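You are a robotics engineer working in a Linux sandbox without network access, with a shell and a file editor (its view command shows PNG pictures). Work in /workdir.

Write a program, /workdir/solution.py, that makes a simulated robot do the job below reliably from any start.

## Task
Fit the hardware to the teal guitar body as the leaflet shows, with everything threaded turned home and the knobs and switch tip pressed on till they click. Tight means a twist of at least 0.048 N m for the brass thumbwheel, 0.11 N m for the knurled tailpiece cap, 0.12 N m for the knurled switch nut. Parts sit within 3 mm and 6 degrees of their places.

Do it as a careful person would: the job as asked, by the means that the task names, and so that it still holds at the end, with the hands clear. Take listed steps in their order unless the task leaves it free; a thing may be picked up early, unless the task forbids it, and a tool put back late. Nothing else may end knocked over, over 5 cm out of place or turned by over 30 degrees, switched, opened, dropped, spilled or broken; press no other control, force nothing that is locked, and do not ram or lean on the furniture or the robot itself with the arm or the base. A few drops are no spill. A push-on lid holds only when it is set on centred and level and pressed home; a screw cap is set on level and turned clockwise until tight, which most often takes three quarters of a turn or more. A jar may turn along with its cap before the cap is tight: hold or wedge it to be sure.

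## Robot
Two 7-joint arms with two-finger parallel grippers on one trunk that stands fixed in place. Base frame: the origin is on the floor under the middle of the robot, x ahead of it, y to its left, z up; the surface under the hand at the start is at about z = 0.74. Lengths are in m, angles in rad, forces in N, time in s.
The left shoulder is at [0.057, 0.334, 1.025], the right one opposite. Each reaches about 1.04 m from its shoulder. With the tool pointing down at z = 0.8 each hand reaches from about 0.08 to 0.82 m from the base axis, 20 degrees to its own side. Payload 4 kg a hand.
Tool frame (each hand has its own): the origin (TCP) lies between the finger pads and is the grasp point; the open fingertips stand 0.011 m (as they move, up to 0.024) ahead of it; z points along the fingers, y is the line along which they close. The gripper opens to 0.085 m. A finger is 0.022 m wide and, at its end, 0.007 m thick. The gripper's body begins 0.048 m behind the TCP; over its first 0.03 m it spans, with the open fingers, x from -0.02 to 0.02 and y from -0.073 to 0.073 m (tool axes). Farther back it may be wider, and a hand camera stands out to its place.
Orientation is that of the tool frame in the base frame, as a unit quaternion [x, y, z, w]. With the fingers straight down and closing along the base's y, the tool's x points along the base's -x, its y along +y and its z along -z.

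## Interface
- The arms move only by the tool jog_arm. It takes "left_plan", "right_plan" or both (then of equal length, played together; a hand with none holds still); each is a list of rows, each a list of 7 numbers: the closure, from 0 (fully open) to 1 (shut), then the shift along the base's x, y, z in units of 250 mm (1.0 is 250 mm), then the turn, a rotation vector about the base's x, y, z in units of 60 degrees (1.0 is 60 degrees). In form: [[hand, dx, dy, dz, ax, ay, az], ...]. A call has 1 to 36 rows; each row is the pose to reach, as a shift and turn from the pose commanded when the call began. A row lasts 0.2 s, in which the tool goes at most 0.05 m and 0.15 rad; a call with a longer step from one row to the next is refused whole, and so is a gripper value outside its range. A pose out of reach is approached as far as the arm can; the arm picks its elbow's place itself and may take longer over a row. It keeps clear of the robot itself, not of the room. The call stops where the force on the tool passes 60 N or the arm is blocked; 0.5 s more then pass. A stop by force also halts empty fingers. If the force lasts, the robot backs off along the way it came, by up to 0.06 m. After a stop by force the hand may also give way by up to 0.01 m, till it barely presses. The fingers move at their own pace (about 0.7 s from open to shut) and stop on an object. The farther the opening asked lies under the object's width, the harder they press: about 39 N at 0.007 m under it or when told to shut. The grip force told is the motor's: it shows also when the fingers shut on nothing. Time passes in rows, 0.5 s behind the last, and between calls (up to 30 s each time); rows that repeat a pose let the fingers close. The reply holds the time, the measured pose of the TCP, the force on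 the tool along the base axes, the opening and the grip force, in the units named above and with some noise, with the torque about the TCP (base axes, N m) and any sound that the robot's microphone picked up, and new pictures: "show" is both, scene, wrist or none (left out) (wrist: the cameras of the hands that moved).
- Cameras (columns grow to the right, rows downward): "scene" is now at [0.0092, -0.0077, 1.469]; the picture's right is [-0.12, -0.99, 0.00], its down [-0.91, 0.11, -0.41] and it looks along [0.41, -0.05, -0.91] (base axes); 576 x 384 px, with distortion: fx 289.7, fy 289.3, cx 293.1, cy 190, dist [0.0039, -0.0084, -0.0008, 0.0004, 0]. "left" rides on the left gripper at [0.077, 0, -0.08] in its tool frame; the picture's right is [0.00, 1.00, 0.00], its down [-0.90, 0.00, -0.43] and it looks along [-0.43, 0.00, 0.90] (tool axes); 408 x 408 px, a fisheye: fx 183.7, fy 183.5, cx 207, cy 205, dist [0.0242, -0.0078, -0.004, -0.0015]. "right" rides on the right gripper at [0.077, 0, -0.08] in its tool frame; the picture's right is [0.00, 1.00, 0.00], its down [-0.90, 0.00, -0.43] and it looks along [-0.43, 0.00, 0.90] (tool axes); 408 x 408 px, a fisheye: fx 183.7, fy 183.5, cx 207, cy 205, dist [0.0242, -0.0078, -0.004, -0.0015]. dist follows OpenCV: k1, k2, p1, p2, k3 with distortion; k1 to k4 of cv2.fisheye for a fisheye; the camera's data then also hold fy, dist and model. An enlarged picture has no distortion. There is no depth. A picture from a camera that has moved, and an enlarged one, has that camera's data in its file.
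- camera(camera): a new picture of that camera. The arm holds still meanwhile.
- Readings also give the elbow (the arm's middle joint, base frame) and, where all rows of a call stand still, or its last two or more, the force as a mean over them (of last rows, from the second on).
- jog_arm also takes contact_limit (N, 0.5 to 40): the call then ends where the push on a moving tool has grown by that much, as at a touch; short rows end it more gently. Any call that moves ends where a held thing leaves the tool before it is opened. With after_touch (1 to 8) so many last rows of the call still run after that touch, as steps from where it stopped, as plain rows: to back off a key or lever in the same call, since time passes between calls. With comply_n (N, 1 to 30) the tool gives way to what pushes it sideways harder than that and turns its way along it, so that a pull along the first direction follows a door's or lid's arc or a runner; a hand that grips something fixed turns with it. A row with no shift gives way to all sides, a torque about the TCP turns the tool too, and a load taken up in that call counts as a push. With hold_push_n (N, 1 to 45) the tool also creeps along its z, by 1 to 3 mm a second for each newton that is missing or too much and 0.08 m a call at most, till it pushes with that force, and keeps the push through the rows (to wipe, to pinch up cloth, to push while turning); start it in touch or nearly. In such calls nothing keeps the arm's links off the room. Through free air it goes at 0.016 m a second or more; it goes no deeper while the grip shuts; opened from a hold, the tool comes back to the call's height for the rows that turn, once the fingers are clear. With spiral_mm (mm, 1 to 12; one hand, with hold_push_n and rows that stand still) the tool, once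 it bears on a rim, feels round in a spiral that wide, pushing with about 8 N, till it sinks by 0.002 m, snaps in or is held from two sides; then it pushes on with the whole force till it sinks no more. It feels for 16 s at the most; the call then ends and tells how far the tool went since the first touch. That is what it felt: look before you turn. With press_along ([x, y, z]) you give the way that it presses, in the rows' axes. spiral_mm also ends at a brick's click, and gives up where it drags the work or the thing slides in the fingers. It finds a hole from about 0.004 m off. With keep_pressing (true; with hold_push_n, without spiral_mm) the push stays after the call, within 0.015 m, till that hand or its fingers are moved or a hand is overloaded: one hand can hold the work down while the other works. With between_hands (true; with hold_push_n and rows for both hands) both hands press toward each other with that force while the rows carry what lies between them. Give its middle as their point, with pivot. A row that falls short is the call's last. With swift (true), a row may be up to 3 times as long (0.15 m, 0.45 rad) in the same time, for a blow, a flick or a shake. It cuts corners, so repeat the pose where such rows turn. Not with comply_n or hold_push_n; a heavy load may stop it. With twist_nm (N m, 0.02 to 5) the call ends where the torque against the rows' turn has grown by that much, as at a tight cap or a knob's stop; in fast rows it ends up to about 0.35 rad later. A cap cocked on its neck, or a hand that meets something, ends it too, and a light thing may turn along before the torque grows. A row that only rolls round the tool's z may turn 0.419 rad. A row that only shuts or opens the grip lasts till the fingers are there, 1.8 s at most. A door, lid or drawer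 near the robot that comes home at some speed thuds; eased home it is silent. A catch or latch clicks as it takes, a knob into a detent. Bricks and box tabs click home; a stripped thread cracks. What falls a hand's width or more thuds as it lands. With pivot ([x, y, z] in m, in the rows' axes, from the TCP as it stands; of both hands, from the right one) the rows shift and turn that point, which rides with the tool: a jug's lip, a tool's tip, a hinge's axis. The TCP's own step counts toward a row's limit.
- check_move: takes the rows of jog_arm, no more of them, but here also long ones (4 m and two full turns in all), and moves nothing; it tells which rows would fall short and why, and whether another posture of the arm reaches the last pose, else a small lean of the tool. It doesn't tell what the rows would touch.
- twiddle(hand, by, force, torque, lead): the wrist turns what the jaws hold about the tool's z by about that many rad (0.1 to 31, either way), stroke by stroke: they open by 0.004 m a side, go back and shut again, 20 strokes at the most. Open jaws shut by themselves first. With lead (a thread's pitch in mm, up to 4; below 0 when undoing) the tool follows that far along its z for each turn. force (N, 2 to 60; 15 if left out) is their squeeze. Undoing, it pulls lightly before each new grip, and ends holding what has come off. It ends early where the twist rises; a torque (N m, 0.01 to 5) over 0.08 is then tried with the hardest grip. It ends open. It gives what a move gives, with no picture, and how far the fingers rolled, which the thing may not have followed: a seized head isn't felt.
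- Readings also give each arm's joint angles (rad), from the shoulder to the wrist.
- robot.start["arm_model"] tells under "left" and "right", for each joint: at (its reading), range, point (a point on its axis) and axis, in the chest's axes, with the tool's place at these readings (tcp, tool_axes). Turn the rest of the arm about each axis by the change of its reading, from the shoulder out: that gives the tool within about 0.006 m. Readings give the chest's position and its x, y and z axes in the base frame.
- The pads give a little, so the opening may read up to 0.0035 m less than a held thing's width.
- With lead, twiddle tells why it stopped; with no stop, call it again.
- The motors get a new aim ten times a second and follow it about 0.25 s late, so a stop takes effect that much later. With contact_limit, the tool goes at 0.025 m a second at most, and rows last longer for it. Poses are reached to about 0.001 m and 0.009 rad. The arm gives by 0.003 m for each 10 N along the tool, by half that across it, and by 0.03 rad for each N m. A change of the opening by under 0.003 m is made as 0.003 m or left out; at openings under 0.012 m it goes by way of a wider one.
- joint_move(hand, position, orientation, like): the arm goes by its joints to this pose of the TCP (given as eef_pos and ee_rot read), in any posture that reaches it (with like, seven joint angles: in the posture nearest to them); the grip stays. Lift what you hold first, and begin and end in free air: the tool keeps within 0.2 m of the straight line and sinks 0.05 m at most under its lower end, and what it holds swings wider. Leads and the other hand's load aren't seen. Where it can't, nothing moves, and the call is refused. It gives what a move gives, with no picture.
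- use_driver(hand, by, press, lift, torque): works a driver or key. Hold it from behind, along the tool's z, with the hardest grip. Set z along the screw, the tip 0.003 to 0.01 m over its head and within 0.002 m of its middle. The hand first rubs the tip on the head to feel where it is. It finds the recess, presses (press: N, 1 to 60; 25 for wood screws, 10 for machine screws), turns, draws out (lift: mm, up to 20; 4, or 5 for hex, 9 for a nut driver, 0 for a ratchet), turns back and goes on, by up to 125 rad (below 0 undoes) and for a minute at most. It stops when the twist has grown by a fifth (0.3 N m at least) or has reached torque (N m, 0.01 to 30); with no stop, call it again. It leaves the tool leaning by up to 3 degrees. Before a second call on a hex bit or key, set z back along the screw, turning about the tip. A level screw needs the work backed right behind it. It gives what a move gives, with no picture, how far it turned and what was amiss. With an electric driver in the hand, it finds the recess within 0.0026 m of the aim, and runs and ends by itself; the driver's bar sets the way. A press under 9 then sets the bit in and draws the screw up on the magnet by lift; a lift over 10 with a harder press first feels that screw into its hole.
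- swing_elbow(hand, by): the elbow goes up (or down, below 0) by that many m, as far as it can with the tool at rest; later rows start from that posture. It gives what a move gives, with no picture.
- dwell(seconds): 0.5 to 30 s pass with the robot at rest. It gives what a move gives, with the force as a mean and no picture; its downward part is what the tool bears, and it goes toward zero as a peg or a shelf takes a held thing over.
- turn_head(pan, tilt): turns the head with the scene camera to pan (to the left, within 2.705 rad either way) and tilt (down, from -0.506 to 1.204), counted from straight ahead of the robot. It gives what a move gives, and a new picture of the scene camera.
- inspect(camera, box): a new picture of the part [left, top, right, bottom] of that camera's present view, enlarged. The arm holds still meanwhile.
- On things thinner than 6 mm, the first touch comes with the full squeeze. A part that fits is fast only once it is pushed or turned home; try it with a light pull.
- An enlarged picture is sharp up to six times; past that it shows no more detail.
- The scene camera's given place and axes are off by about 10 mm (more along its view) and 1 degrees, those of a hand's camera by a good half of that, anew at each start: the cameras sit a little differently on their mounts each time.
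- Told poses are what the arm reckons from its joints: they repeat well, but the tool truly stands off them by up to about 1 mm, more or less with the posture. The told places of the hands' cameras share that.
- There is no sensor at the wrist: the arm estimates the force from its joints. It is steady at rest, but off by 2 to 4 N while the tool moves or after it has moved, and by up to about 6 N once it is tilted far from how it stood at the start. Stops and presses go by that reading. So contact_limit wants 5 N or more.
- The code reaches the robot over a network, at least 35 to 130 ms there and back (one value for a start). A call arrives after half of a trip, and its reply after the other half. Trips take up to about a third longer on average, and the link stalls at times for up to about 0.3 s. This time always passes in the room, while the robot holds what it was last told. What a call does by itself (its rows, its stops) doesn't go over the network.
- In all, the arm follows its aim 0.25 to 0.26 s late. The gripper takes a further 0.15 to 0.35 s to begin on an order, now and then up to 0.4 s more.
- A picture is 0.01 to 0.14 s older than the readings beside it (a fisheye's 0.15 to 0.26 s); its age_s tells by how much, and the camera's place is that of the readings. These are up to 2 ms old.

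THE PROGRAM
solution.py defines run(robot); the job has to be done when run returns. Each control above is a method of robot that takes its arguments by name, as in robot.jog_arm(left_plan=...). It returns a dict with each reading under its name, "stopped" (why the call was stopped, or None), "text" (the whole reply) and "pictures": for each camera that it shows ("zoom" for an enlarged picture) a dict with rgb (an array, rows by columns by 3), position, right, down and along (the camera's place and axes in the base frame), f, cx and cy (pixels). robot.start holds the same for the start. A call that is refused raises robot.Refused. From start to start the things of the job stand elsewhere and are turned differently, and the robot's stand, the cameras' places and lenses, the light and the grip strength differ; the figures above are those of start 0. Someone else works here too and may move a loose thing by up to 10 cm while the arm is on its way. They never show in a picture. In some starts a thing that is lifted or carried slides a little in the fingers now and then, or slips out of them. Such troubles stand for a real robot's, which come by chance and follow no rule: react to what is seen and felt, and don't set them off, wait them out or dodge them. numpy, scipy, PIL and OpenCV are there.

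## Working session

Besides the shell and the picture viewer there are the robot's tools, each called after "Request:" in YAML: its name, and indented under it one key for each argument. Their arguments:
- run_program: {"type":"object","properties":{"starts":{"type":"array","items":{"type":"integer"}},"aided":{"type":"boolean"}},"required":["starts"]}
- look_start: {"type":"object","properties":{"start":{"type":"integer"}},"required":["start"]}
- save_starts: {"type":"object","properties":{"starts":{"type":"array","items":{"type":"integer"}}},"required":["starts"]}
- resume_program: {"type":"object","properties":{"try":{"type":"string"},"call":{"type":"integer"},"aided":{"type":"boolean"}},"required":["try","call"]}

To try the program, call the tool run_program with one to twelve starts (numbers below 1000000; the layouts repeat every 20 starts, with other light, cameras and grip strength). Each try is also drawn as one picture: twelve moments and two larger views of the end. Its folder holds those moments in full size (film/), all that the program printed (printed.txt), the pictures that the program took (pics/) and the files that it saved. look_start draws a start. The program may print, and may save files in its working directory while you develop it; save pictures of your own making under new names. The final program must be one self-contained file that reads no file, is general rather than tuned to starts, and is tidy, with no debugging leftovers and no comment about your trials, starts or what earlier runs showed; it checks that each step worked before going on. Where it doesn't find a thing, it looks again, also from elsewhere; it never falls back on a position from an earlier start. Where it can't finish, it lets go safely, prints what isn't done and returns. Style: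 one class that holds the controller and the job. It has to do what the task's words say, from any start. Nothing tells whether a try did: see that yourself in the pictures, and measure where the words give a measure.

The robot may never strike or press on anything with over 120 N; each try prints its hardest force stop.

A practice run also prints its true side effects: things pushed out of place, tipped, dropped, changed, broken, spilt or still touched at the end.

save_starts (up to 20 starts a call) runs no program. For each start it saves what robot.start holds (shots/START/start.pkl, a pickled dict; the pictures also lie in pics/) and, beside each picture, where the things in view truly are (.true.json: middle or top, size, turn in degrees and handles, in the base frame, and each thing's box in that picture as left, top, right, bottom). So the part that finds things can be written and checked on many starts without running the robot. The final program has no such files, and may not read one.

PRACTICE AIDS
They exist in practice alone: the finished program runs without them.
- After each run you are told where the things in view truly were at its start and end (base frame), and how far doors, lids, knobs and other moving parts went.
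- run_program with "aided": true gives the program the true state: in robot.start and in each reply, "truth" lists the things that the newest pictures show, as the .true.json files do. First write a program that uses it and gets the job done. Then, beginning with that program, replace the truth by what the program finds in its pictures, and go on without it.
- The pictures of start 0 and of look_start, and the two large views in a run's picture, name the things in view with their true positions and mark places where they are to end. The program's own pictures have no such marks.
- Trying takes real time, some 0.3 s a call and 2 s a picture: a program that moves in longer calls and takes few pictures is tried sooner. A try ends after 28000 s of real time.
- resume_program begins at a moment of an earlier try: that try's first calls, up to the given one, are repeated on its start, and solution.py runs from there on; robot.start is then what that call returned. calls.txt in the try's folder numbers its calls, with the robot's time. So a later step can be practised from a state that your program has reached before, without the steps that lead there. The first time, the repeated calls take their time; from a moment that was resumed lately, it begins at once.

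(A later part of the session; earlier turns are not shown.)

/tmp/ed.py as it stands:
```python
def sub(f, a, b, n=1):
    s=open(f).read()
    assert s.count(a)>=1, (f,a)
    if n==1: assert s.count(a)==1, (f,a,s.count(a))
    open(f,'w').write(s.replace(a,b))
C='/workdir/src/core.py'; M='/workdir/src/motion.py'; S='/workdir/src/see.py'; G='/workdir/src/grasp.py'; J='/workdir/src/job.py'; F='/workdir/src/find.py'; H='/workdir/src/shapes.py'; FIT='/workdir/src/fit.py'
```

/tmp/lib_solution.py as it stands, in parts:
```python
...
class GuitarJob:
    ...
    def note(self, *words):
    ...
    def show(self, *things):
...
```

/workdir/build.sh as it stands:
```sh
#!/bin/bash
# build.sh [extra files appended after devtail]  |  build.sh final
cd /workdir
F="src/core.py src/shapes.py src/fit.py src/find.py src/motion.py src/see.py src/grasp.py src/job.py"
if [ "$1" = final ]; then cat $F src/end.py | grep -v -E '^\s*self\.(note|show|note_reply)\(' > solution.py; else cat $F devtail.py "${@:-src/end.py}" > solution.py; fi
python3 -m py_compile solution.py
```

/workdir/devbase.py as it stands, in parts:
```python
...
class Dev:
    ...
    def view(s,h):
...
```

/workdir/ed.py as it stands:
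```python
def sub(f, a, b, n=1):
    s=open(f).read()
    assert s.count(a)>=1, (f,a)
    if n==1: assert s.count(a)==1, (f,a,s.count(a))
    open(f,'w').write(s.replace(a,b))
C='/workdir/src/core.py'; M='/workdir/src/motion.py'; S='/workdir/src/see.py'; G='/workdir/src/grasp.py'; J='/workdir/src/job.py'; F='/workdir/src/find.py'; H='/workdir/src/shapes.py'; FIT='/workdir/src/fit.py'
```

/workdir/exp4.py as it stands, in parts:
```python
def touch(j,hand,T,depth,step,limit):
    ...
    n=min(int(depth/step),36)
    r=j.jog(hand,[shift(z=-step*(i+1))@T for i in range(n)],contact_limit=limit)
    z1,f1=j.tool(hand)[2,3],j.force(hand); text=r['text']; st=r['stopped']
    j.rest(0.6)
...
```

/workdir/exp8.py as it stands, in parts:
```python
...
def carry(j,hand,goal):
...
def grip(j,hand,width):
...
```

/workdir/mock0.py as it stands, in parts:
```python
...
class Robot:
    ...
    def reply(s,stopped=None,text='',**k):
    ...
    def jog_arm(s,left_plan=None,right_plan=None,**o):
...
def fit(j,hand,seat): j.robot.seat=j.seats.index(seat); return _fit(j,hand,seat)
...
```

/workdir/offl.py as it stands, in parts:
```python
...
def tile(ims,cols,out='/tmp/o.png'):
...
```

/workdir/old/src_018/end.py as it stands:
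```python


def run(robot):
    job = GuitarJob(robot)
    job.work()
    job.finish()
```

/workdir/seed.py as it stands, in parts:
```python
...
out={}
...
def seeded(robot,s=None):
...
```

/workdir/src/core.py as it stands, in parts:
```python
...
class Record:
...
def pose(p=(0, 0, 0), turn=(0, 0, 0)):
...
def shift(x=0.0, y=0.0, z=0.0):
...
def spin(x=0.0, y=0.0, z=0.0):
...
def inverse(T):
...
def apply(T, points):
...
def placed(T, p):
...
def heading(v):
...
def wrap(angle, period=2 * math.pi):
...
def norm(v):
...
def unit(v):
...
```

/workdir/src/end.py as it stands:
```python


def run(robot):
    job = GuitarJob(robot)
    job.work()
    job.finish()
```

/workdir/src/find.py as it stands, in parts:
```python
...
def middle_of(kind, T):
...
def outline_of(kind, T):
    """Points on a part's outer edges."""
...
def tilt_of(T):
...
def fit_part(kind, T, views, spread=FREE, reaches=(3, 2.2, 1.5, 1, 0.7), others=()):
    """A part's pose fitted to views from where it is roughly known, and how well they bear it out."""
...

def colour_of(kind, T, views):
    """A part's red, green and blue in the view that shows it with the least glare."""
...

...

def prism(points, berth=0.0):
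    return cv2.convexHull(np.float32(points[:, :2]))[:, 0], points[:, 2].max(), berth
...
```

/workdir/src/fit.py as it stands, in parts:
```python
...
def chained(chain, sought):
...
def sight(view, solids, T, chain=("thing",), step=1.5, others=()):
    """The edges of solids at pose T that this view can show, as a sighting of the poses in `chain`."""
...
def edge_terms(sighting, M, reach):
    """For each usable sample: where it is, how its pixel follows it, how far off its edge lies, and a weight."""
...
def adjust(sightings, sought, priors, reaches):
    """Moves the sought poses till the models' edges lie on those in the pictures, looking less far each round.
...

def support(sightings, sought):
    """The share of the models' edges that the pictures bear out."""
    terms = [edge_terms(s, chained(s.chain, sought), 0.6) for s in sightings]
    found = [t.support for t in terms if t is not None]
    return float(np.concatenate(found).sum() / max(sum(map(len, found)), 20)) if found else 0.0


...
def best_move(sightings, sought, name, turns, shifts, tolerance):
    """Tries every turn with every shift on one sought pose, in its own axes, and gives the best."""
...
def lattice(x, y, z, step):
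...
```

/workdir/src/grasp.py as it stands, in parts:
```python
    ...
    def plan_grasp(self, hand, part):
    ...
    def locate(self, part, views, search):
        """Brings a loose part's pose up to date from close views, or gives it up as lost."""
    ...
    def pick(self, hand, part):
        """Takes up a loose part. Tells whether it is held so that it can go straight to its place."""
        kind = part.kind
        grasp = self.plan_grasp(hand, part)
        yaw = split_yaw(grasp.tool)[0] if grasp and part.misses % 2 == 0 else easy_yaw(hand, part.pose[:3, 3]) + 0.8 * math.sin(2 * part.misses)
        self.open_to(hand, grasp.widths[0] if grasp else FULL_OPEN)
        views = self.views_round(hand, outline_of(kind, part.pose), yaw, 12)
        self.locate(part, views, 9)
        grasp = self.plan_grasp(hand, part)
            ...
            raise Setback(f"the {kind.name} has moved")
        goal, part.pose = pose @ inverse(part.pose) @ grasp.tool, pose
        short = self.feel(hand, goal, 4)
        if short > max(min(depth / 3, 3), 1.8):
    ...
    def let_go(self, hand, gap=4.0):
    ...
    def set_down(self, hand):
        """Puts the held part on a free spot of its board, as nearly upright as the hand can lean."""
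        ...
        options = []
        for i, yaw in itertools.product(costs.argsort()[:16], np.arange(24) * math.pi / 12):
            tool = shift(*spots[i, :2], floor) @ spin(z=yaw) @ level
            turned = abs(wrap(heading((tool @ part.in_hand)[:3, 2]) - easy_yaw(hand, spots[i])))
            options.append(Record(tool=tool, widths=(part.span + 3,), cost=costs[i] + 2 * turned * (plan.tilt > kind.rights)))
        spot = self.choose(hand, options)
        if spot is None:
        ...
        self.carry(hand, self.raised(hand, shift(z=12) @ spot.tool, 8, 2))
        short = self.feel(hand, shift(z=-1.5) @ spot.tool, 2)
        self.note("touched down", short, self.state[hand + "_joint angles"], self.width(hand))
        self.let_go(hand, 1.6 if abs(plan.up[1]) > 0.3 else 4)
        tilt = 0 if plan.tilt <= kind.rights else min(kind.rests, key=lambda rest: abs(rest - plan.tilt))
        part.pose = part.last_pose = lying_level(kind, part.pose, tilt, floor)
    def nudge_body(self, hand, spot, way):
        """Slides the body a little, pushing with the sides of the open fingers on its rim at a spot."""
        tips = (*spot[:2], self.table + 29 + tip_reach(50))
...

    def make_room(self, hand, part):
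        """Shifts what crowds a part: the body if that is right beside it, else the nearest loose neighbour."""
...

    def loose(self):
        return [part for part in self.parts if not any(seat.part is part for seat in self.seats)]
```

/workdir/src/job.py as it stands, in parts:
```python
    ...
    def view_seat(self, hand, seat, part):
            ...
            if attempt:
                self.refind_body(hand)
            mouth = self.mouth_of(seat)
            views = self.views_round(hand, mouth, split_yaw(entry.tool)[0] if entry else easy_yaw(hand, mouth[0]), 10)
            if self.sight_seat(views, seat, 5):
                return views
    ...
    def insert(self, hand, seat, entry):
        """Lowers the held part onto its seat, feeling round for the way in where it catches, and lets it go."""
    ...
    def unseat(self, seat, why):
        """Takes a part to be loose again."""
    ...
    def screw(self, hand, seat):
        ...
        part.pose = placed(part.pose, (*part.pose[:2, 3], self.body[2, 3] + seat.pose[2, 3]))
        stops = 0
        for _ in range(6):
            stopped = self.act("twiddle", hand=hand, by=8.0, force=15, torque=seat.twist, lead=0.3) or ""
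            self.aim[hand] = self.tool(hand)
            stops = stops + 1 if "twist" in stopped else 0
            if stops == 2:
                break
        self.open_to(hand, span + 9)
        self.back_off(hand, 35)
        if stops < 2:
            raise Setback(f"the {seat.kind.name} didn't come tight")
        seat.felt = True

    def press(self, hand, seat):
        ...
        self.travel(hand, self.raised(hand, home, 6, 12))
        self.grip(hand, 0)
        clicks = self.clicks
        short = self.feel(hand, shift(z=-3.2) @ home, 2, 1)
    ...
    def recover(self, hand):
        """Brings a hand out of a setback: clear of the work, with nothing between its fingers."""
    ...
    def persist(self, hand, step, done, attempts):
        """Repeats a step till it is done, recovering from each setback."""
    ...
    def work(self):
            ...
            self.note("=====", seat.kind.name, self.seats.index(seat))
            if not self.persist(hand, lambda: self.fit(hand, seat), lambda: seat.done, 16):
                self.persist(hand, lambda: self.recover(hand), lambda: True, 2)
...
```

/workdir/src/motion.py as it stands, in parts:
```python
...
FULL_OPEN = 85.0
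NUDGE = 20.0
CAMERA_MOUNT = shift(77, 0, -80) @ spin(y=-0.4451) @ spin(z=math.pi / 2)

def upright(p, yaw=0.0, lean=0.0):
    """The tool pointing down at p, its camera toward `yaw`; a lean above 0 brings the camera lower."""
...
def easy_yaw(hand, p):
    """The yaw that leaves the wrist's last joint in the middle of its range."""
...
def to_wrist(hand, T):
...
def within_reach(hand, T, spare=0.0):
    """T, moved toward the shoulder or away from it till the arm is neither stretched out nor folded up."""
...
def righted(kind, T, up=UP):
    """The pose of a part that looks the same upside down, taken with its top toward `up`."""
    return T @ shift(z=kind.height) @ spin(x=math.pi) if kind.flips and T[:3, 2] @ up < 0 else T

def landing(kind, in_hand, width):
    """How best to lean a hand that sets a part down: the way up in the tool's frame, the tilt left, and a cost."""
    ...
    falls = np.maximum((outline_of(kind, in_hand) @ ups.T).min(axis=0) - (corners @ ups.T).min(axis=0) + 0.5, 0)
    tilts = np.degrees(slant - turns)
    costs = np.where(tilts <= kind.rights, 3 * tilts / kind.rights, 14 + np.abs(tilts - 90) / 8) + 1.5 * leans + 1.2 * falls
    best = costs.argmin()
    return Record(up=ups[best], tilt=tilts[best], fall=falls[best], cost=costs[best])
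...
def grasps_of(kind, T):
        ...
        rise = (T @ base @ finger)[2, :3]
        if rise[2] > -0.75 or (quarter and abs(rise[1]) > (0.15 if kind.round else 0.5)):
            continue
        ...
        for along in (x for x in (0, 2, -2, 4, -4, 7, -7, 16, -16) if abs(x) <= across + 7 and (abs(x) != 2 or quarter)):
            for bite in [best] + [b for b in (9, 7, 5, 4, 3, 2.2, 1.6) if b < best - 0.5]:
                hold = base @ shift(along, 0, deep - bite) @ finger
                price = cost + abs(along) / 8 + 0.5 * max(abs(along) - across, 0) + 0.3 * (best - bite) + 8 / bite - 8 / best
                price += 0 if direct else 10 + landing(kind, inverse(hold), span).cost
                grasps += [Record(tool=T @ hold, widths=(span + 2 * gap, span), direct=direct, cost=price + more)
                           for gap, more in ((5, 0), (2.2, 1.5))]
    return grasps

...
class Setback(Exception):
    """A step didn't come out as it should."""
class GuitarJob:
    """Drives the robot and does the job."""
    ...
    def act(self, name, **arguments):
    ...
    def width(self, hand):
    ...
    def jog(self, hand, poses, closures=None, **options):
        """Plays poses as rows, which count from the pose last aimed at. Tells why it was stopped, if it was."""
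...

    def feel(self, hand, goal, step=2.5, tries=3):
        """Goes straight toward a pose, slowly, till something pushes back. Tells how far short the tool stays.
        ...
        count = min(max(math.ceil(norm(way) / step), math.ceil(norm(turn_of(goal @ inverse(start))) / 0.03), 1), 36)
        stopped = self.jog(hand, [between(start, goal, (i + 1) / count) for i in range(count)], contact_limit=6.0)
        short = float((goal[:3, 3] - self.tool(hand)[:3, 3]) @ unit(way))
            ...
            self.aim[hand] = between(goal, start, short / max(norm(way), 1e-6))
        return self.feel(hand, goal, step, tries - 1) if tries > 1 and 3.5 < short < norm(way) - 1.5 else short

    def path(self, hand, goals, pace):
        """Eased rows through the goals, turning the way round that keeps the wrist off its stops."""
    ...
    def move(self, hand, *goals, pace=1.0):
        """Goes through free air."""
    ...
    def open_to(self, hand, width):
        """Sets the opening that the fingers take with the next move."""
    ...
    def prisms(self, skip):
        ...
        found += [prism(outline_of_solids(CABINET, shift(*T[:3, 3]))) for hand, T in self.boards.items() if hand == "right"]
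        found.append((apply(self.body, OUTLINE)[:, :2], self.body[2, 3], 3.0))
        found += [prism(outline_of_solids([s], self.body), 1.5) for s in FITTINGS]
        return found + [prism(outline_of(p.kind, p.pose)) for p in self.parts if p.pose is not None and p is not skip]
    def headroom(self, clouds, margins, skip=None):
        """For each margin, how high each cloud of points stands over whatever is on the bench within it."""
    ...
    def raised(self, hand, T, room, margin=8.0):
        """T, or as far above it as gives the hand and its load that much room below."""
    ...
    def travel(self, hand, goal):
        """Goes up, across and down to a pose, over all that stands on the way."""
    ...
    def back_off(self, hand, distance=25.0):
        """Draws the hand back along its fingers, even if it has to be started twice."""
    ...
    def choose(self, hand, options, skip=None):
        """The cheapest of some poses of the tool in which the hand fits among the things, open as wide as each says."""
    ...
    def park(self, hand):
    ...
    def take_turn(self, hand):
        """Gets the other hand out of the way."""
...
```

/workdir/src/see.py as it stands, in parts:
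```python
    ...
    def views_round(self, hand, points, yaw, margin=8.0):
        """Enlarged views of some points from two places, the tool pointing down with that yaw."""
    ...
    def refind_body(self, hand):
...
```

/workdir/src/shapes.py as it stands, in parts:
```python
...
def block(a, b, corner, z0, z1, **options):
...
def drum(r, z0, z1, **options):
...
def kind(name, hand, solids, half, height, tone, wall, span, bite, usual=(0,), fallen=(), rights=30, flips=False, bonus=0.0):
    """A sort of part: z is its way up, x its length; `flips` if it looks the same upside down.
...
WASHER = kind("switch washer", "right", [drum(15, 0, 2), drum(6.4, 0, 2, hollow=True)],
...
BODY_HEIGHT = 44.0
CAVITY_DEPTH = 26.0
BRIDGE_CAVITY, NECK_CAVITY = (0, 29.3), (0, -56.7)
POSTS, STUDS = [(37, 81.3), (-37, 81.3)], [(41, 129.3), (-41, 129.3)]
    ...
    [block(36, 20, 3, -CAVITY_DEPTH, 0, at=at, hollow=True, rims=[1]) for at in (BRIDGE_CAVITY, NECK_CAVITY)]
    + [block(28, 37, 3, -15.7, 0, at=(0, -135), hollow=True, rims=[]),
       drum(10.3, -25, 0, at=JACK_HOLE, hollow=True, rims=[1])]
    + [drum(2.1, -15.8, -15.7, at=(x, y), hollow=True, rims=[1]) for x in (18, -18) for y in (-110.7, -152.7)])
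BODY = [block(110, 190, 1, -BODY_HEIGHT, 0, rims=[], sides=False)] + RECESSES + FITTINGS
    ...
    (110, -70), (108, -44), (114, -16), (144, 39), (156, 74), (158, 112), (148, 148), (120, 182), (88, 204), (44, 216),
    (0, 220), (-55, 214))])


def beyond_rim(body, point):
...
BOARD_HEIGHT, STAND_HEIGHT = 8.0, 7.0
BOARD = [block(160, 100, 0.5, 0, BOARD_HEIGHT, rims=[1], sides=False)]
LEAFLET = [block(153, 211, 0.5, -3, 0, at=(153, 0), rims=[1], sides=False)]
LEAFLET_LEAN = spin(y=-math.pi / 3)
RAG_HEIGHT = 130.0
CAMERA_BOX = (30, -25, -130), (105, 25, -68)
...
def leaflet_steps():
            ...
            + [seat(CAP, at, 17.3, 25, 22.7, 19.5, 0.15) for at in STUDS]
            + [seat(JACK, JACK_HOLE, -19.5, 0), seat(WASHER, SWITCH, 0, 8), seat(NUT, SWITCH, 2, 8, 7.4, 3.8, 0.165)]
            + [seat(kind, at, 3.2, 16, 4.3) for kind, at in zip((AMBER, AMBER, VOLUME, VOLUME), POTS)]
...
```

```bash
cd /workdir; cp -r src old/src_019; cat > /tmp/e.py <<'E'
exec(open('/workdir/ed.py').read())
# ---- fit.py: per-sample supports
sub(FIT,'''def support(sightings, sought):
    """The share of the models' edges that the pictures bear out."""
    terms = [edge_terms(s, chained(s.chain, sought), 0.6) for s in sightings]
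    found = [t.support for t in terms if t is not None]
    return float(np.concatenate(found).sum() / max(sum(map(len, found)), 20)) if found else 0.0
''','''def borne_out(sightings, sought):
    """How well (0 to 1) the pictures bear out each sample of the models' edges."""
    terms = [edge_terms(s, chained(s.chain, sought), 0.6) for s in sightings]
    return np.concatenate([np.zeros(0)] + [t.support for t in terms if t is not None])


def support(sightings, sought):
    """The share of the models' edges that the pictures bear out."""
    samples = borne_out(sightings, sought)
    return float(samples.sum() / max(len(samples), 20))
''')
sub(F,'''def colour_of(kind, T, views):''','''def upended(kind, T):
    return T @ shift(z=kind.height) @ spin(x=math.pi)


def other_way_round(kind, T, views):
    """Whether the views show a part's top where T has its foot."""
    def evidence(start):
        fitted = fit_part(kind, start, views, (1, 1, 1, 0.05, 0.05, 0.05), (1.5, 1, 0.7))[0]
        return (borne_out([sight(view, kind.solids, fitted, step=1.2) for view in views], {"thing": fitted}) - 0.5).sum()

    return not kind.flips and evidence(upended(kind, T)) > evidence(T) + 2


def colour_of(kind, T, views):''')
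sub(F,'''def prism(points, berth=0.0):''','''def fit_ledge(views, ledge, search):
    """Where an edge truly runs on both sides of a spot near it, and how well the views bear that out."""
    points = np.array([(0, side * y, 0) for side in (1, -1) for y in np.arange(16.0, 30.0)])
    tangents = np.tile((0.0, 1.0, 0.0), (len(points), 1))
    seen = [Record(view=view, points=points, tangents=tangents, chain=[inverse(view.camera), "ledge"]) for view in views]
    turns = [spin(z=a) for a in np.radians(np.arange(-12, 13, 3))]
    start = best_move(seen, {"ledge": ledge}, "ledge", turns, lattice(search, 0, 0, 1.0), 0.8)
    found = adjust(seen, {"ledge": start}, {"ledge": (start, [3, 1e-3, 0.3, 1e-5, 1e-5, 0.1])}, (2, 1.5, 1, 0.7))
    return found["ledge"], support(seen, found)


def prism(points, berth=0.0):''')
# ---- shapes: neck pocket in the relief
sub(H,'''    (0, 220), (-55, 214))])
''','''    (0, 220), (-55, 214))])
FACE = np.insert(OUTLINE, 17, [(-30, -171, 0), (-30, -96, 0), (30, -96, 0), (30, -171, 0)], axis=0)
''')
sub(H,'''CAVITY_DEPTH = 26.0
''','''CAVITY_DEPTH, POCKET_DEPTH = 26.0, 15.7
''')
sub(H,'block(28, 37, 3, -15.7, 0, at','block(28, 37, 3, -POCKET_DEPTH, 0, at')
sub(H,'drum(2.1, -15.8, -15.7, at','drum(2.1, -POCKET_DEPTH - 0.1, -POCKET_DEPTH, at')
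sub(H,'''BOARD = [block(160, 100, 0.5, 0, BOARD_HEIGHT, rims=[1], sides=False)]
''','''BOARD = [block(160, 100, 0.5, 0, BOARD_HEIGHT, rims=[1], sides=False)]
BOARD_EDGES = [((-130, -100), (130, -100)), ((160, -70), (160, 70)), ((130, 100), (-130, 100)), ((-160, 70), (-160, -70))]
BENCH_FRONT = 210.0
''')
sub(H,'seat(NUT, SWITCH, 2, 8, 7.4, 3.8, 0.165)','seat(NUT, SWITCH, 2, 8, 7.4, 3.5, 0.165)')
# ---- motion
sub(M,'''    return T @ shift(z=kind.height) @ spin(x=math.pi) if kind.flips and T[:3, 2] @ up < 0 else T''','''    return upended(kind, T) if kind.flips and T[:3, 2] @ up < 0 else T''')
sub(M,'''    tilts = np.degrees(slant - turns)
    costs = np.where(tilts <= kind.rights, 3 * tilts / kind.rights, 14 + np.abs(tilts - 90) / 8) + 1.5 * leans + 1.2 * falls
''','''    tilts, topples = np.degrees(slant - turns), 173 - math.degrees(math.atan2(kind.span, kind.height))
    costs = np.where(tilts <= kind.rights, 3 * tilts / kind.rights, 14 + np.abs(tilts - 90) / 8 + 25 * (tilts > topples))
    costs += 1.5 * leans + 1.2 * falls
''')
sub(M,'''        if rise[2] > -0.75 or (quarter and abs(rise[1]) > (0.15 if kind.round else 0.5)):''','''        if rise[2] > -0.75 or (quarter and abs(rise[1]) > 0.5):''')
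sub(M,'''            for bite in [best] + [b for b in (9, 7, 5, 4, 3, 2.2, 1.6) if b < best - 0.5]:
                hold = base @ shift(along, 0, deep - bite) @ finger
                price = cost + abs(along) / 8 + 0.5 * max(abs(along) - across, 0) + 0.3 * (best - bite) + 8 / bite - 8 / best
                price += 0 if direct else 10 + landing(kind, inverse(hold), span).cost
                grasps += [Record(tool=T @ hold, widths=(span + 2 * gap, span), direct=direct, cost=price + more)
                           for gap, more in ((5, 0), (2.2, 1.5))]
''','''            brim = apply(base, [(np.clip(along + x, -across, across), 0, deep) for x in (-7, 7)])
            for bite in [best] + [b for b in (9, 7, 5, 4, 3, 2.2, 1.6) if b < best - 0.3]:
                hold = base @ shift(along, 0, deep - bite) @ finger
                overlap = tip_reach(span) - apply(inverse(hold), brim)[:, 2].min()
                if overlap < LEAST_BITE:
                    break
                price = cost + abs(along) / 8 + 0.5 * max(abs(along) - across, 0) + 0.3 * (best - bite) + 8 / bite - 8 / best
                price += 1.5 * max(5 - overlap, 0) + (0 if direct else 10 + landing(kind, inverse(hold), span).cost)
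                grasps += [Record(tool=T @ hold, widths=(span + 2 * gap, span), squeeze=0, direct=direct, cost=price + more)
                           for gap, more in ((5, 0), (2.2, 1.5))]
''')
sub(M,'''NUDGE = 20.0
''','''LEAST_BITE = 3.9
NUDGE = 20.0
''')
sub(M,'''    def feel(self, hand, goal, step=2.5, tries=3):''','''    def feel(self, hand, goal, step=2.5, tries=3, limit=6.0):''')
sub(M,'contact_limit=6.0)','contact_limit=limit)')
sub(M,'return self.feel(hand, goal, step, tries - 1) if','return self.feel(hand, goal, step, tries - 1, limit) if')
sub(M,'''        found.append((apply(self.body, OUTLINE)[:, :2], self.body[2, 3], 3.0))
''','''        found += [(apply(self.body, rim)[:, :2], self.body[2, 3] - depth, 3.0) for rim, depth in ((FACE, 0), (OUTLINE, POCKET_DEPTH))]
''')
# ---- grasp
sub(G,'''        grasp = self.plan_grasp(hand, part)
        if grasp is None:
            self.make_room(hand, part)
            raise Setback(f"there was no room for the fingers at the {kind.name}")
''','''        grasp = self.plan_grasp(hand, part) or self.make_room(hand, part)
        if grasp is None:
            raise Setback(f"there was no room for the fingers at the {kind.name}")
''')
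sub(G,'''        goal, part.pose = pose @ inverse(part.pose) @ grasp.tool, pose
''','''        if other_way_round(kind, pose, views):
            part.pose = upended(kind, pose)
            raise Setback(f"the {kind.name} lies the other way round")
        goal, part.pose = pose @ inverse(part.pose) @ grasp.tool, pose
''')
sub(G,'''        self.grip(hand, 0)
        self.note("gripped"''','''        self.grip(hand, grasp.squeeze)
        self.note("gripped"''')
sub(G,'''        for i, yaw in itertools.product(costs.argsort()[:16], np.arange(24) * math.pi / 12):
            tool = shift(*spots[i, :2], floor) @ spin(z=yaw) @ level
            turned = abs(wrap(heading((tool @ part.in_hand)[:3, 2]) - easy_yaw(hand, spots[i])))
            options.append(Record(tool=tool, widths=(part.span + 3,), cost=costs[i] + 2 * turned * (plan.tilt > kind.rights)))
''','''        for i, yaw in itertools.product(costs.argsort()[:30], np.arange(24) * math.pi / 12):
            tool = shift(*spots[i, :2], floor) @ spin(z=yaw) @ level
            turned = abs(wrap(heading((tool @ part.in_hand)[:3, 2]) - easy_yaw(hand, spots[i]))) * (plan.tilt > kind.rights)
            folded = max(370 - norm(to_wrist(hand, tool)), 0)
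            options.append(Record(tool=tool, widths=(part.span + 3,), cost=costs[i] + 1.5 * turned + 0.08 * folded))
''')
sub(G,'''        short = self.feel(hand, shift(z=-1.5) @ spot.tool, 2)
        self.note("touched down", short, self.state[hand + "_joint angles"], self.width(hand))
        self.let_go(hand, 1.6 if abs(plan.up[1]) > 0.3 else 4)
''','''        self.feel(hand, shift(z=-0.8) @ spot.tool, 2, limit=15.0)
        self.note("touched down", self.tool(hand)[2, 3] - spot.tool[2, 3], self.state[hand + "_joint angles"], self.width(hand), self.state[hand + "_ft_force"])
        self.let_go(hand, 1.6 if abs(plan.up[1]) > 0.3 else 4)
        if plan.up[2] > -0.7:
            self.cramped.add(hand)
''')
s=open(G).read()
i=s.index('    def make_room(self'); k=s.index('    def loose(self')
s=s[:i]+'''    def drag(self, hand, part, step):
        """Slides a loose part over what it lies on, with the fingertips pressed on its top."""
        top = (*middle_of(part.kind, part.pose)[:2], outline_of(part.kind, part.pose)[:, 2].max() + tip_reach(12))
        tools, shares = [upright(top, yaw) for yaw in np.arange(12) * math.pi / 6], np.linspace(0, 1, int(norm(step) / 5) + 3)
        sweep = [np.vstack([apply(T, gripper_skin(12)) + share * step for share in shares[::2]]) for T in tools]
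        rooms = self.headroom(sweep, [3], part)[0]
        start = self.choose(hand, [Record(tool=T, widths=(12,), cost=0) for T, room in zip(tools, rooms) if room > 0], part)
        if start is None:
            raise Setback(f"the {part.kind.name} can't be slid")
        self.open_to(hand, 12)
        self.travel(hand, self.raised(hand, start.tool, 6, 3))
        pressed = shift(z=-3.5) @ start.tool
        self.jog(hand, self.path(hand, [pressed], 0.08))
        self.jog(hand, [shift(*share * step) @ pressed for share in shares])
        self.note("dragged", step, self.tool(hand)[:3, 3] - start.tool[:3, 3] - step, self.state[hand + "_ft_force"])
        part.pose = shift(*step) @ part.pose
        self.back_off(hand)

    def ledges(self, spot):
        """Poses along the edges of the surface that bears a spot, with x pointing outward."""
        board = min(self.boards.values(), key=lambda T: norm(T[:3, 3] - spot))
        if spot[2] > self.table + BODY_HEIGHT / 2:
            corners = apply(self.body, OUTLINE)
            edges = zip(corners, np.roll(corners, -1, axis=0))
        elif spot[2] > self.table + BOARD_HEIGHT / 2:
            edges = [apply(board, np.c_[edge, (BOARD_HEIGHT,) * 2]) for edge in BOARD_EDGES]
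        else:
            edges = [np.array([(board[0, 3] - BENCH_FRONT, spot[1] + y, self.table) for y in (200, -200)])]
        return [shift(*(a + share * (b - a))) @ spin(z=heading(b - a) - math.pi / 2)
                for a, b in edges for share in np.linspace(0, 1, int(norm(b - a) / 20) + 3)[1:-1]]

    def nearest_ledge(self, hand, part):
        """The edge to which a flat part is best slid, and the yaw of the tool that takes it there."""
        spot, ledges, options = part.pose[:3, 3], self.ledges(part.pose[:3, 3]), []
        ways = np.array([np.linspace(spot, placed(ledge, ledge[:3, 3])[:3, 3], 12) for ledge in ledges])
        ways[..., 2] = spot[2] + 1.5
        blocked = (self.headroom(list(ways.reshape(-1, 1, 3)), [part.kind.half[0] + 2], part) < 0).reshape(len(ledges), -1)
        for ledge, share in zip(ledges, blocked.mean(axis=1)):
            cost = norm(ledge[:3, 3] - spot) * (0.05 + share) + 3 * (1 - unit(ledge[:3, 3] - spot) @ ledge[:3, 0])
            options += [Record(tool=upright(apply(ledge, (12, 0, 1 + tip_reach(38))), heading(side * ledge[:3, 0])),
                               widths=(38,), cost=cost, ledge=ledge, side=side) for side in (1, -1)]
        return self.choose(hand, options, part)

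    def overhang(self, hand, part):
        """Slides a washer, which gives the pads no hold where it lies flat, out over an edge.

        Over a low edge it tips and can be taken as usual. At a high one it stays level: the grasp for that is given.
        """
        plan, level = self.nearest_ledge(hand, part), part.pose[2, 3]
        if plan is None:
            return None
        ledge, search = plan.ledge, 18 if plan.ledge[2, 3] < self.table + 1 else 6
        inset = -9 if abs(ledge[2, 3] - self.table - BOARD_HEIGHT) < 1 else 2.3
        self.note("ledge", ledge[:3, 3], heading(ledge[:3, 0]), plan.cost, plan.side)
        for _ in range(9):
            self.open_to(hand, 40)
            views = self.views_round(hand, outline_of(part.kind, part.pose), heading(plan.side * ledge[:3, 0]), 30)
            self.locate(part, views, 9)
            if tilt_of(part.pose) > 0.2 or abs(part.pose[2, 3] - level) > 4:
                return self.plan_grasp(hand, part)
            step = (apply(ledge, (-search - 6, 0, 0)) - part.pose[:3, 3]) * (1, 1, 0)
            at = apply(inverse(ledge), part.pose[:3, 3])
            if at[0] > -search - 12 and abs(at[1]) < 12:
                (ledge, fit), search = fit_ledge(views, ledge @ shift(y=at[1]), search), 3
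                at = apply(inverse(ledge), part.pose[:3, 3])
                self.note("ledge seen", ledge[:3, 3], heading(ledge[:3, 0]), "fit", fit, "washer at", at)
                self.show("ledge", views, [([block(20, 30, 0.5, -1, 0, at=(-20, 0), rims=[1], sides=False)], ledge)])
                if fit < 0.4:
                    raise Setback("the edge beside the washer wasn't made out")
                if inset > 0 and at[0] > -inset - 1.4:
                    spot = apply(ledge, (12 + 0.3 * (part.misses % 4), at[1], tip_reach(28) - 4))
                    return Record(tool=upright(spot, heading(plan.side * ledge[:3, 0])), widths=(38, 28), squeeze=25, direct=True, cost=0)
                step = ledge[:3, 0] * (-inset - at[0])
            self.drag(hand, part, step * min(1, 110 / norm(step)))
        return None

    def make_room(self, hand, part):
        """Deals with a part that the fingers can't get at, by shifting the body, a neighbour or the part itself."""
        if part.kind is WASHER and tilt_of(part.pose) < 0.2:
            return self.overhang(hand, part)
        middle, outline = middle_of(part.kind, part.pose), outline_of(part.kind, part.pose)
        way = unit((self.body[:3, 3] - middle) * (1, 1, 0))
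        if 0 < beyond_rim(self.body, middle) < 32 and norm(self.nudged + NUDGE * way) < 1.6 * NUDGE:
            rim = next(spot for spot in middle + np.outer(np.arange(500), way) if beyond_rim(self.body, spot) < 0)
            if self.nudge_body(hand, rim, way):
                return None
        part.misses += 1
        for other in sorted(self.loose(), key=lambda p: math.inf if p.pose is None else norm(p.pose[:3, 3] - middle)):
            if other is not part and other.pose is not None and norm(other.pose[:3, 3] - middle) < 40 + other.kind.half[0]:
                if self.plan_grasp(hand, other) and other.misses < 2:
                    other.misses += 1
                    self.pick(hand, other)
                    return self.set_down(hand)
        outline[:, 2] = outline[:, 2].min() + 2
        steps = [apply(spin(z=a), (r, 0, 0)) for r in (8, 16, 28) for a in np.arange(12) * math.pi / 6 + part.misses]
        free = (self.headroom([outline + step for step in steps], (1, 5, 10, 15, 20, 30), part) > 0).sum(axis=0)
        return self.drag(hand, part, steps[free.argmax()])

'''+s[k:]
open(G,'w').write(s)
sub(G,'''        """Slides the body a little, pushing with the sides of the open fingers on its rim at a spot."""''','''        """Slides the body a little with the sides of the open fingers on its rim at a spot. Tells whether they had room."""''')
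sub(G,'''            self.refind_body(hand)

''','''            self.refind_body(hand)
        return start is not None

''')
sub(G,'np.linspace(spot, placed(ledge, ledge[:3, 3])[:3, 3], 12)','np.linspace(spot, ledge[:3, 3], 12)')
# ---- job
sub(J,'''        stops = 0
        for _ in range(6):
            stopped = self.act("twiddle", hand=hand, by=8.0, force=15, torque=seat.twist, lead=0.3) or ""
            self.aim[hand] = self.tool(hand)
            stops = stops + 1 if "twist" in stopped else 0
            if stops == 2:
                break
        self.open_to(hand, span + 9)
        self.back_off(hand, 35)
        if stops < 2:
            raise Setback(f"the {seat.kind.name} didn't come tight")
''','''        stops = []
        while len(stops) < 6 and stops[-2:] != [True, True]:
            stops.append("twist" in (self.act("twiddle", hand=hand, by=8.0, force=15, torque=seat.twist, lead=0.3) or ""))
            self.aim[hand] = self.tool(hand)
            self.note("twiddled", self.tool(hand)[:3, 3] - centre[:3, 3], self.width(hand))
            self.open_to(hand, span + 9)
            if self.tool(hand)[2, 3] > centre[2, 3] + 0.8 or not stops[-1]:
                self.move(hand, placed(self.aim[hand], centre[:3, 3]))
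        self.back_off(hand, 35)
        if not any(stops):
            part.sided = seat.kind.flips
            part.pose = part.last_pose = upended(seat.kind, part.pose) if part.sided else part.pose
            self.unseat(seat, "turns without getting tight")
        if stops[-2:] != [True, True]:
            raise Setback(f"the {seat.kind.name} didn't come tight")
''')
sub(J,'lambda: seat.done, 16)','lambda: seat.done, 24)')
E
python3 /tmp/e.py && ./build.sh && cat mock0.py | head -80; cat seed.py
```

```text
# smoke test: kinematics only, perception stubbed; usage mock0.py [-v] starts
import sys,os,pickle,numpy as np,time as _t
os.makedirs('/tmp/mock',exist_ok=True); os.chdir('/tmp/mock')
G={'__name__':'sol'}; exec(compile(open('/workdir/solution.py').read(),'/workdir/solution.py','exec'),G); exec(open('/tmp/seed.py').read(),G); globals().update({k:v for k,v in G.items() if not k.startswith('__')})
cv2.setNumThreads(1)
G['support']=lambda *a:0.9; G['settle']=lambda k,T,*a,**o:(T,0.9); G['fit_part']=lambda k,T,*a,**o:(T,0.9); G['adjust']=lambda s,f,*a:f; G['best_move']=lambda s,f,n,*a:f[n]
G['off_colour']=lambda *a:0; G['colour_of']=lambda *a:0
G['sight']=lambda v,*a,**o:Record(view=v,points=np.zeros((1,3)),tangents=np.zeros((1,3)),chain=[])
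G['prepare']=lambda rgb:(None,1)
GuitarJob.show=lambda *a:None
def search(j,hand,part): raise Setback('search '+part.kind.name)
GuitarJob.search=search; GuitarJob.refind_body=lambda *a:None
class Robot:
    class Refused(Exception): pass
    def __init__(s,n):
        s.start=pickle.load(open(f'/workdir/shots/{n}/start.pkl','rb')); s.t=0; s.w={h:85. for h in HANDS}; s.T={}; s.q={h:s.start[h+'_joint angles'][6] for h in HANDS}; s.n=0; s.pics=0; s.warn=set(); s.span=0
        for h in HANDS:
            s.T[h]=shift(*(1000*np.array(s.start[h+'_eef_pos']))); s.T[h][:3,:3]=Rotation.from_quat(s.start[h+'_ee_rot']).as_matrix()
    def reply(s,stopped=None,text='',**k):
        s.n+=1; r=dict(time=s.t,stopped=stopped,text='chest axes\n'+text,pictures={},**k)
        for h in HANDS:
            r.update({h+'_eef_pos':s.T[h][:3,3]/1000,h+'_ee_rot':Rotation.from_matrix(s.T[h][:3,:3]).as_quat(),h+'_width':s.w[h]/1000,h+'_ft_force':[0,0,0],h+'_torque':[0,0,0],h+'_grasp_force':30,h+'_joint angles':[0]*6+[s.q[h]]})
        return r
    def jog_arm(s,left_plan=None,right_plan=None,**o):
        caller=[f.name for f in __import__('traceback').extract_stack()]
        for h,p in (('left',left_plan),('right',right_plan)):
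            if not p: continue
            assert len(p)<=36; T0=s.T[h]
            for r in p:
                T=placed(pose(turn=np.array(r[4:])*math.pi/3)@T0,T0[:3,3]+250*np.array(r[1:4]))
                assert norm(T[:3,3]-s.T[h][:3,3])<=50 and norm(turn_of(T@inverse(s.T[h])))<=(0.419 if 'screw' in caller else 0.15) and 0<=r[0]<=1,('row',r,caller)
                s.q[h]+=-SIDE[h]*(wrap(split_yaw(T)[0]-split_yaw(s.T[h])[0])-wrap(easy_yaw(h,T[:3,3])-easy_yaw(h,s.T[h][:3,3])))
                s.T[h]=T; s.w[h]=85*(1-r[0]); s.t+=0.2
                where=(h,[c for c in caller if c in('pick','set_down','line_up','view_seat','insert','screw','press','check','park','calibrate')][-1:],s.seat)
                if abs(s.q[h])>3.0: s.warn.add(f'q7 {where}')
                if norm(to_wrist(h,T))>733: s.warn.add(f'reach {where}')
                if 'move' in caller and 'insert' not in caller and 'back_off' not in caller and caller[-5]!='pick' and CHECK:
                    room=s.j.headroom([apply(T,s.j.bulk(h))],[1]).min()
                    if room<1: s.warn.add(f'room {where}')
            if 'pick' in caller and 'grip' in caller: s.span=s.j.lastspan
            if 'let_go' in caller: s.span=0
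            s.w[h]=max(s.w[h],s.span-.3 if s.span else 0)
            if 'feel' in caller and ('insert' in caller or 'press' in caller):
                s.T[h]=shift(z=4.5 if 'press' in caller or s.seat in (6,7,14) else 2)@s.T[h]; s.t+=.7; return s.reply('contact')
        s.t+=0.7; return s.reply(text='heard: snap' if 'press' in caller else '')
    def dwell(s,seconds): s.t+=seconds; return s.reply()
    def twiddle(s,**k): s.t+=10; return s.reply('twist')
    def pic(s,h):
        C=s.T[h]@CAMERA_MOUNT; s.pics+=1
        return dict(rgb=np.zeros((408,408,3),np.uint8),position=C[:3,3]/1000,right=C[:3,0],down=C[:3,1],along=C[:3,2],f=400,cx=204,cy=204)
    def camera(s,camera): r=s.reply(); r['pictures'][camera]=s.pic(camera); return r
    def inspect(s,camera,box): r=s.reply(); r['pictures']['zoom']=s.pic(camera); return r
_pg=GuitarJob.plan_grasp
def pg(j,*a):
    t=_t.time(); g=_pg(j,*a); j.robot.tp=max(j.robot.tp,_t.time()-t); j.lastspan=g.widths[1] if g else 0; return g
GuitarJob.plan_grasp=pg
_fit=GuitarJob.fit
def fit(j,hand,seat): j.robot.seat=j.seats.index(seat); return _fit(j,hand,seat)
GuitarJob.fit=fit; GuitarJob.get_ready=lambda *a:None
CHECK='-c' in sys.argv
for n in [a for a in sys.argv[1:] if a[0]!='-']:
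    G['LOG']=open(f'log{n}.txt','w'); t=_t.time()
    R=Robot(int(n)); R.seat=-1; R.tp=0; j=R.j=seeded(R,int(n)); j.work(); j.finish(); print('START',n,'calls',R.n,'pics',R.pics,'sim %.0f'%R.t,'cpu %.0f plan %.1f'%(_t.time()-t,R.tp),sorted(R.warn),flush=True)
# seed.py starts... -> /tmp/seed.py with calibration + found parts for dev experiments
import sys,pickle,glob,base64,zlib,numpy as np
out={}
for s in map(int,sys.argv[1:]):
    d=pickle.load(open(sorted(glob.glob(f'/workdir/runs/0[01]?_start{s}/survey.pkl'))[-1],'rb'))
    st=pickle.load(open(f'/workdir/shots/{s}/start.pkl','rb'))
    R=pickle.load(open(f'/workdir/found/{s}.pkl','rb'))
    out[s]=dict(key=list(st['left_eef_pos'])+list(st['right_eef_pos']),correction={h:v.tolist() for h,v in d['correction'].items()},body=d['body'].tolist(),table=float(d['body'][2,3]-44),
        boards={h:R[h][0].tolist() for h in R},parts=[(p[0],p[1].round(5).tolist()) for h in R for p in R[h][1]])
open('/tmp/seed.py','w').write('SEED='+repr(out)+'''
def seeded(robot,s=None):
    j=GuitarJob(robot); key=np.r_[robot.start['left_eef_pos'],robot.start['right_eef_pos']]
    if s is None: s=min(SEED,key=lambda s:norm(key-SEED[s]['key']))
    d=SEED[s]; j.s=s; j.correction={h:np.array(v) for h,v in d['correction'].items()}; j.body=np.array(d['body']); j.table=d['table']
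    j.boards={h:placed(np.array(b),(b[0][3],b[1][3],j.table)) for h,b in d['boards'].items()}
    def clean(T):
        T=np.array(T); u,_,vt=np.linalg.svd(T[:3,:3]); T[:3,:3]=u@vt; return T
    for n,T in d['parts']: next(p for p in j.parts if p.kind.name==n and p.pose is None).pose=clean(T)
    j.fixtures=[prism(j.body[:3,3]+np.array([(x,y,z+24-44) for x in (190+z*0.577,380) for y in (-220,220)]),5.0) for z in range(0,265,24)]
    return j
''')
```

```bash
cd /workdir; cat > exp11.py <<'E'
# (seat, [where to drop it instead of inserting])
PLANS={0:[(13,[('board',-100,60),('body',90,-30),('table',20,-230)])],
       1:[(13,[('table',-60,-200),('body',-70,-20),('board',20,80)])],
       3:[(0,[]),(1,[]),(2,[]),(3,[]),(4,[]),(5,[]),(13,[('body',66,-50),('body',0,-57),('body',0,-135)])],
       5:[(13,[('table',60,-185),('body',0,190),('body',100,100)])],
       6:[(13,[]),(14,[('flip',),('body',0,-135)]),(19,[('body',10,-125),('table',0,-175)])],
       2:[(19,[]),(8,[]),(10,[]),(11,[])],
       7:[(12,[]),(8,[]),(10,[]),(11,[])],
       4:[(6,[('flip',)]),(10,[]),(11,[])],
       9:[(10,[]),(11,[]),(7,[('flip',)])],
       16:[(10,[]),(11,[]),(12,[('table',100,190)])],
       15:[(17,[]),(18,[]),(19,[('table',-80,-170),('body',60,60)])],
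       12:[(13,[('table',-120,-240),('body',-110,-100),('board',-130,-30)])]}
DROPS=[]
_insert=GuitarJob.insert
def insert(j,hand,seat,entry):
    if not DROPS: return _insert(j,hand,seat,entry)
    d=DROPS.pop(0); p=j.held[hand]; j.note('INJECT',d)
    if d[0]=='flip':
        p.in_hand,p.sided=righted(p.kind,p.in_hand),True
        def tumble():
            if p.pose is None and j.held[hand] is None: j.search(hand,p)
            if j.held[hand] is None: j.pick(hand,p)
            j.set_down(hand); j.take_turn(hand); j.locate(p,j.views_round(hand,outline_of(p.kind,p.pose),0,14),9)
        j.note('FLIPPED',j.persist(hand,tumble,lambda:p.pose is not None and tilt_of(p.pose)<0.1,6)); p.sided=False
        raise Setback('injected flip')
    spot={'board':apply(j.boards[hand],(*d[1:],8)),'body':apply(j.body,(*d[1:],0)),'table':j.body[:3,3]+(*d[1:],-44)}[d[0]]
    goal=within_reach(hand,j.raised(hand,shift(*(spot-middle_of(p.kind,j.aim[hand]@p.in_hand)))@j.aim[hand],6,2),10)
    j.carry(hand,goal); j.open_to(hand,p.span+8)
    j.robot.jog_arm(**{hand+'_plan':[[j.closure[hand],0,0,0,0,0,0]]})
    raise Setback('injected drop')
GuitarJob.insert=insert
def run(robot):
    j=seeded(robot); j.park('right'); j.park('left')
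    for item,drops in PLANS[j.s]:
        seat=j.seats[item]; h=seat.kind.hand; DROPS[:]=drops
        j.note('=====',seat.kind.name,item,drops)
        ok=j.persist(h,lambda:j.fit(h,seat),lambda:seat.done,6+4*len(drops))
        print(seat.kind.name,ok)
        if not ok: j.persist(h,lambda:j.recover(h),lambda:True,1)
    for hand in sorted(j.working): j.park(hand)
E
ls -la /tmp/seed.py; sed -i "s/^G\['off_colour'\]/G['other_way_round']=lambda *a:False; G['fit_ledge']=lambda v,l,s:(l,0.9)\nG['off_colour']/" mock0.py; ./build.sh; (python3 mock0.py 2 > /tmp/m2.txt 2>&1 & python3 mock0.py 7 > /tmp/m7.txt 2>&1; wait); tail -n 12 /tmp/m2.txt /tmp/m7.txt | cut -c1-300
```

```text
-rw-r--r-- 1 agent agent 89529 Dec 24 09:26 /tmp/seed.py
==> /tmp/m2.txt <==
    ~~~~~~~~^^^^^^^^^^^^^^^^^^^^^^^^^^^^^^^^^^^^^^^^^^^^^^^^^^^^^^^^^^^^^^^^^^^^^^^^^^^^^^^^^^^^^^^^^^^^
             like=[*self.robot.start[hand + "_joint angles"][:6], 0.0])
             ^^^^^^^^^^^^^^^^^^^^^^^^^^^^^^^^^^^^^^^^^^^^^^^^^^^^^^^^^^
  File "/workdir/solution.py", line 1005, in act
    self.state = self.call(name, **arguments)
                 ~~~~~~~~~^^^^^^^^^^^^^^^^^^^
  File "/workdir/solution.py", line 2059, in _counted
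    r = _call(self, name, **a); CALLS[0] += 1; return r
  File "/workdir/solution.py", line 1000, in call
    return getattr(self.robot, name)(**arguments)
           ~~~~~~~^^^^^^^^^^^^^^^^^^
AttributeError: 'Robot' object has no attribute 'joint_move'

==> /tmp/m7.txt <==
    ~~~~~~~~^^^^^^^^^^^^^^^^^^^^^^^^^^^^^^^^^^^^^^^^^^^^^^^^^^^^^^^^^^^^^^^^^^^^^^^^^^^^^^^^^^^^^^^^^^^^
             like=[*self.robot.start[hand + "_joint angles"][:6], 0.0])
             ^^^^^^^^^^^^^^^^^^^^^^^^^^^^^^^^^^^^^^^^^^^^^^^^^^^^^^^^^^
  File "/workdir/solution.py", line 1005, in act
    self.state = self.call(name, **arguments)
                 ~~~~~~~~~^^^^^^^^^^^^^^^^^^^
  File "/workdir/solution.py", line 2059, in _counted
    r = _call(self, name, **a); CALLS[0] += 1; return r
  File "/workdir/solution.py", line 1000, in call
    return getattr(self.robot, name)(**arguments)
           ~~~~~~~^^^^^^^^^^^^^^^^^^
AttributeError: 'Robot' object has no attribute 'joint_move'
```

```bash
cd /workdir; python3 - <<'E'
exec(open('ed.py').read())
sub('mock0.py',"    def dwell(s,seconds)","""    def joint_move(s,hand,position,orientation,like):
        s.T[hand]=shift(*(1000*np.array(position))); s.T[hand][:3,:3]=Rotation.from_quat(orientation).as_matrix(); s.q[hand]=0; s.t+=8; return s.reply()
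    def dwell(s,seconds)""")
E
(python3 mock0.py 2 > /tmp/m2.txt 2>&1 & python3 mock0.py 7 > /tmp/m7.txt 2>&1; wait); tail -n 12 /tmp/m2.txt /tmp/m7.txt | cut -c1-300; grep -h -E "setting down|dragged" /tmp/mock/log2.txt /tmp/mock/log7.txt | cut -c1-200
```

```text
==> /tmp/m2.txt <==
Setback: there was no room for the fingers at the tailpiece cap.
All parts are fitted.
START 2 calls 702 pics 148 sim 1011 cpu 42 plan 4.5 []

==> /tmp/m7.txt <==
Setback: there was no room for the fingers at the tailpiece cap.
All parts are fitted.
START 7 calls 701 pics 148 sim 1008 cpu 41 plan 5.3 []
[531s 22r #370] setting down tailpiece cap lean 68.18 tilt 21.82 fall 0.00 yaw, tip -1.83 [-0.   -1.19 -0.  ] [566.48 322.55 769.83] cost 2.04
[944s 40r #659] setting down switch tip lean 68.18 tilt 9.82 fall 0.00 yaw, tip 2.09 [ 0.   -1.19  0.  ] [ 519.91 -316.24  769.5 ] cost 3.48
[536s 23r #370] setting down tailpiece cap lean 68.18 tilt 21.82 fall 0.00 yaw, tip -1.83 [-0.   -1.19 -0.  ] [585.69 287.03 767.61] cost 1.72
[651s 26r #427] setting down jack plate lean 68.18 tilt 9.82 fall 0.00 yaw, tip -1.83 [-0.   -1.19 -0.  ] [585.67 306.98 776.77] cost 1.42
```

```bash
cd /workdir; ./build.sh /tmp/seed.py exp11.py
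```

```text
(no output)
```

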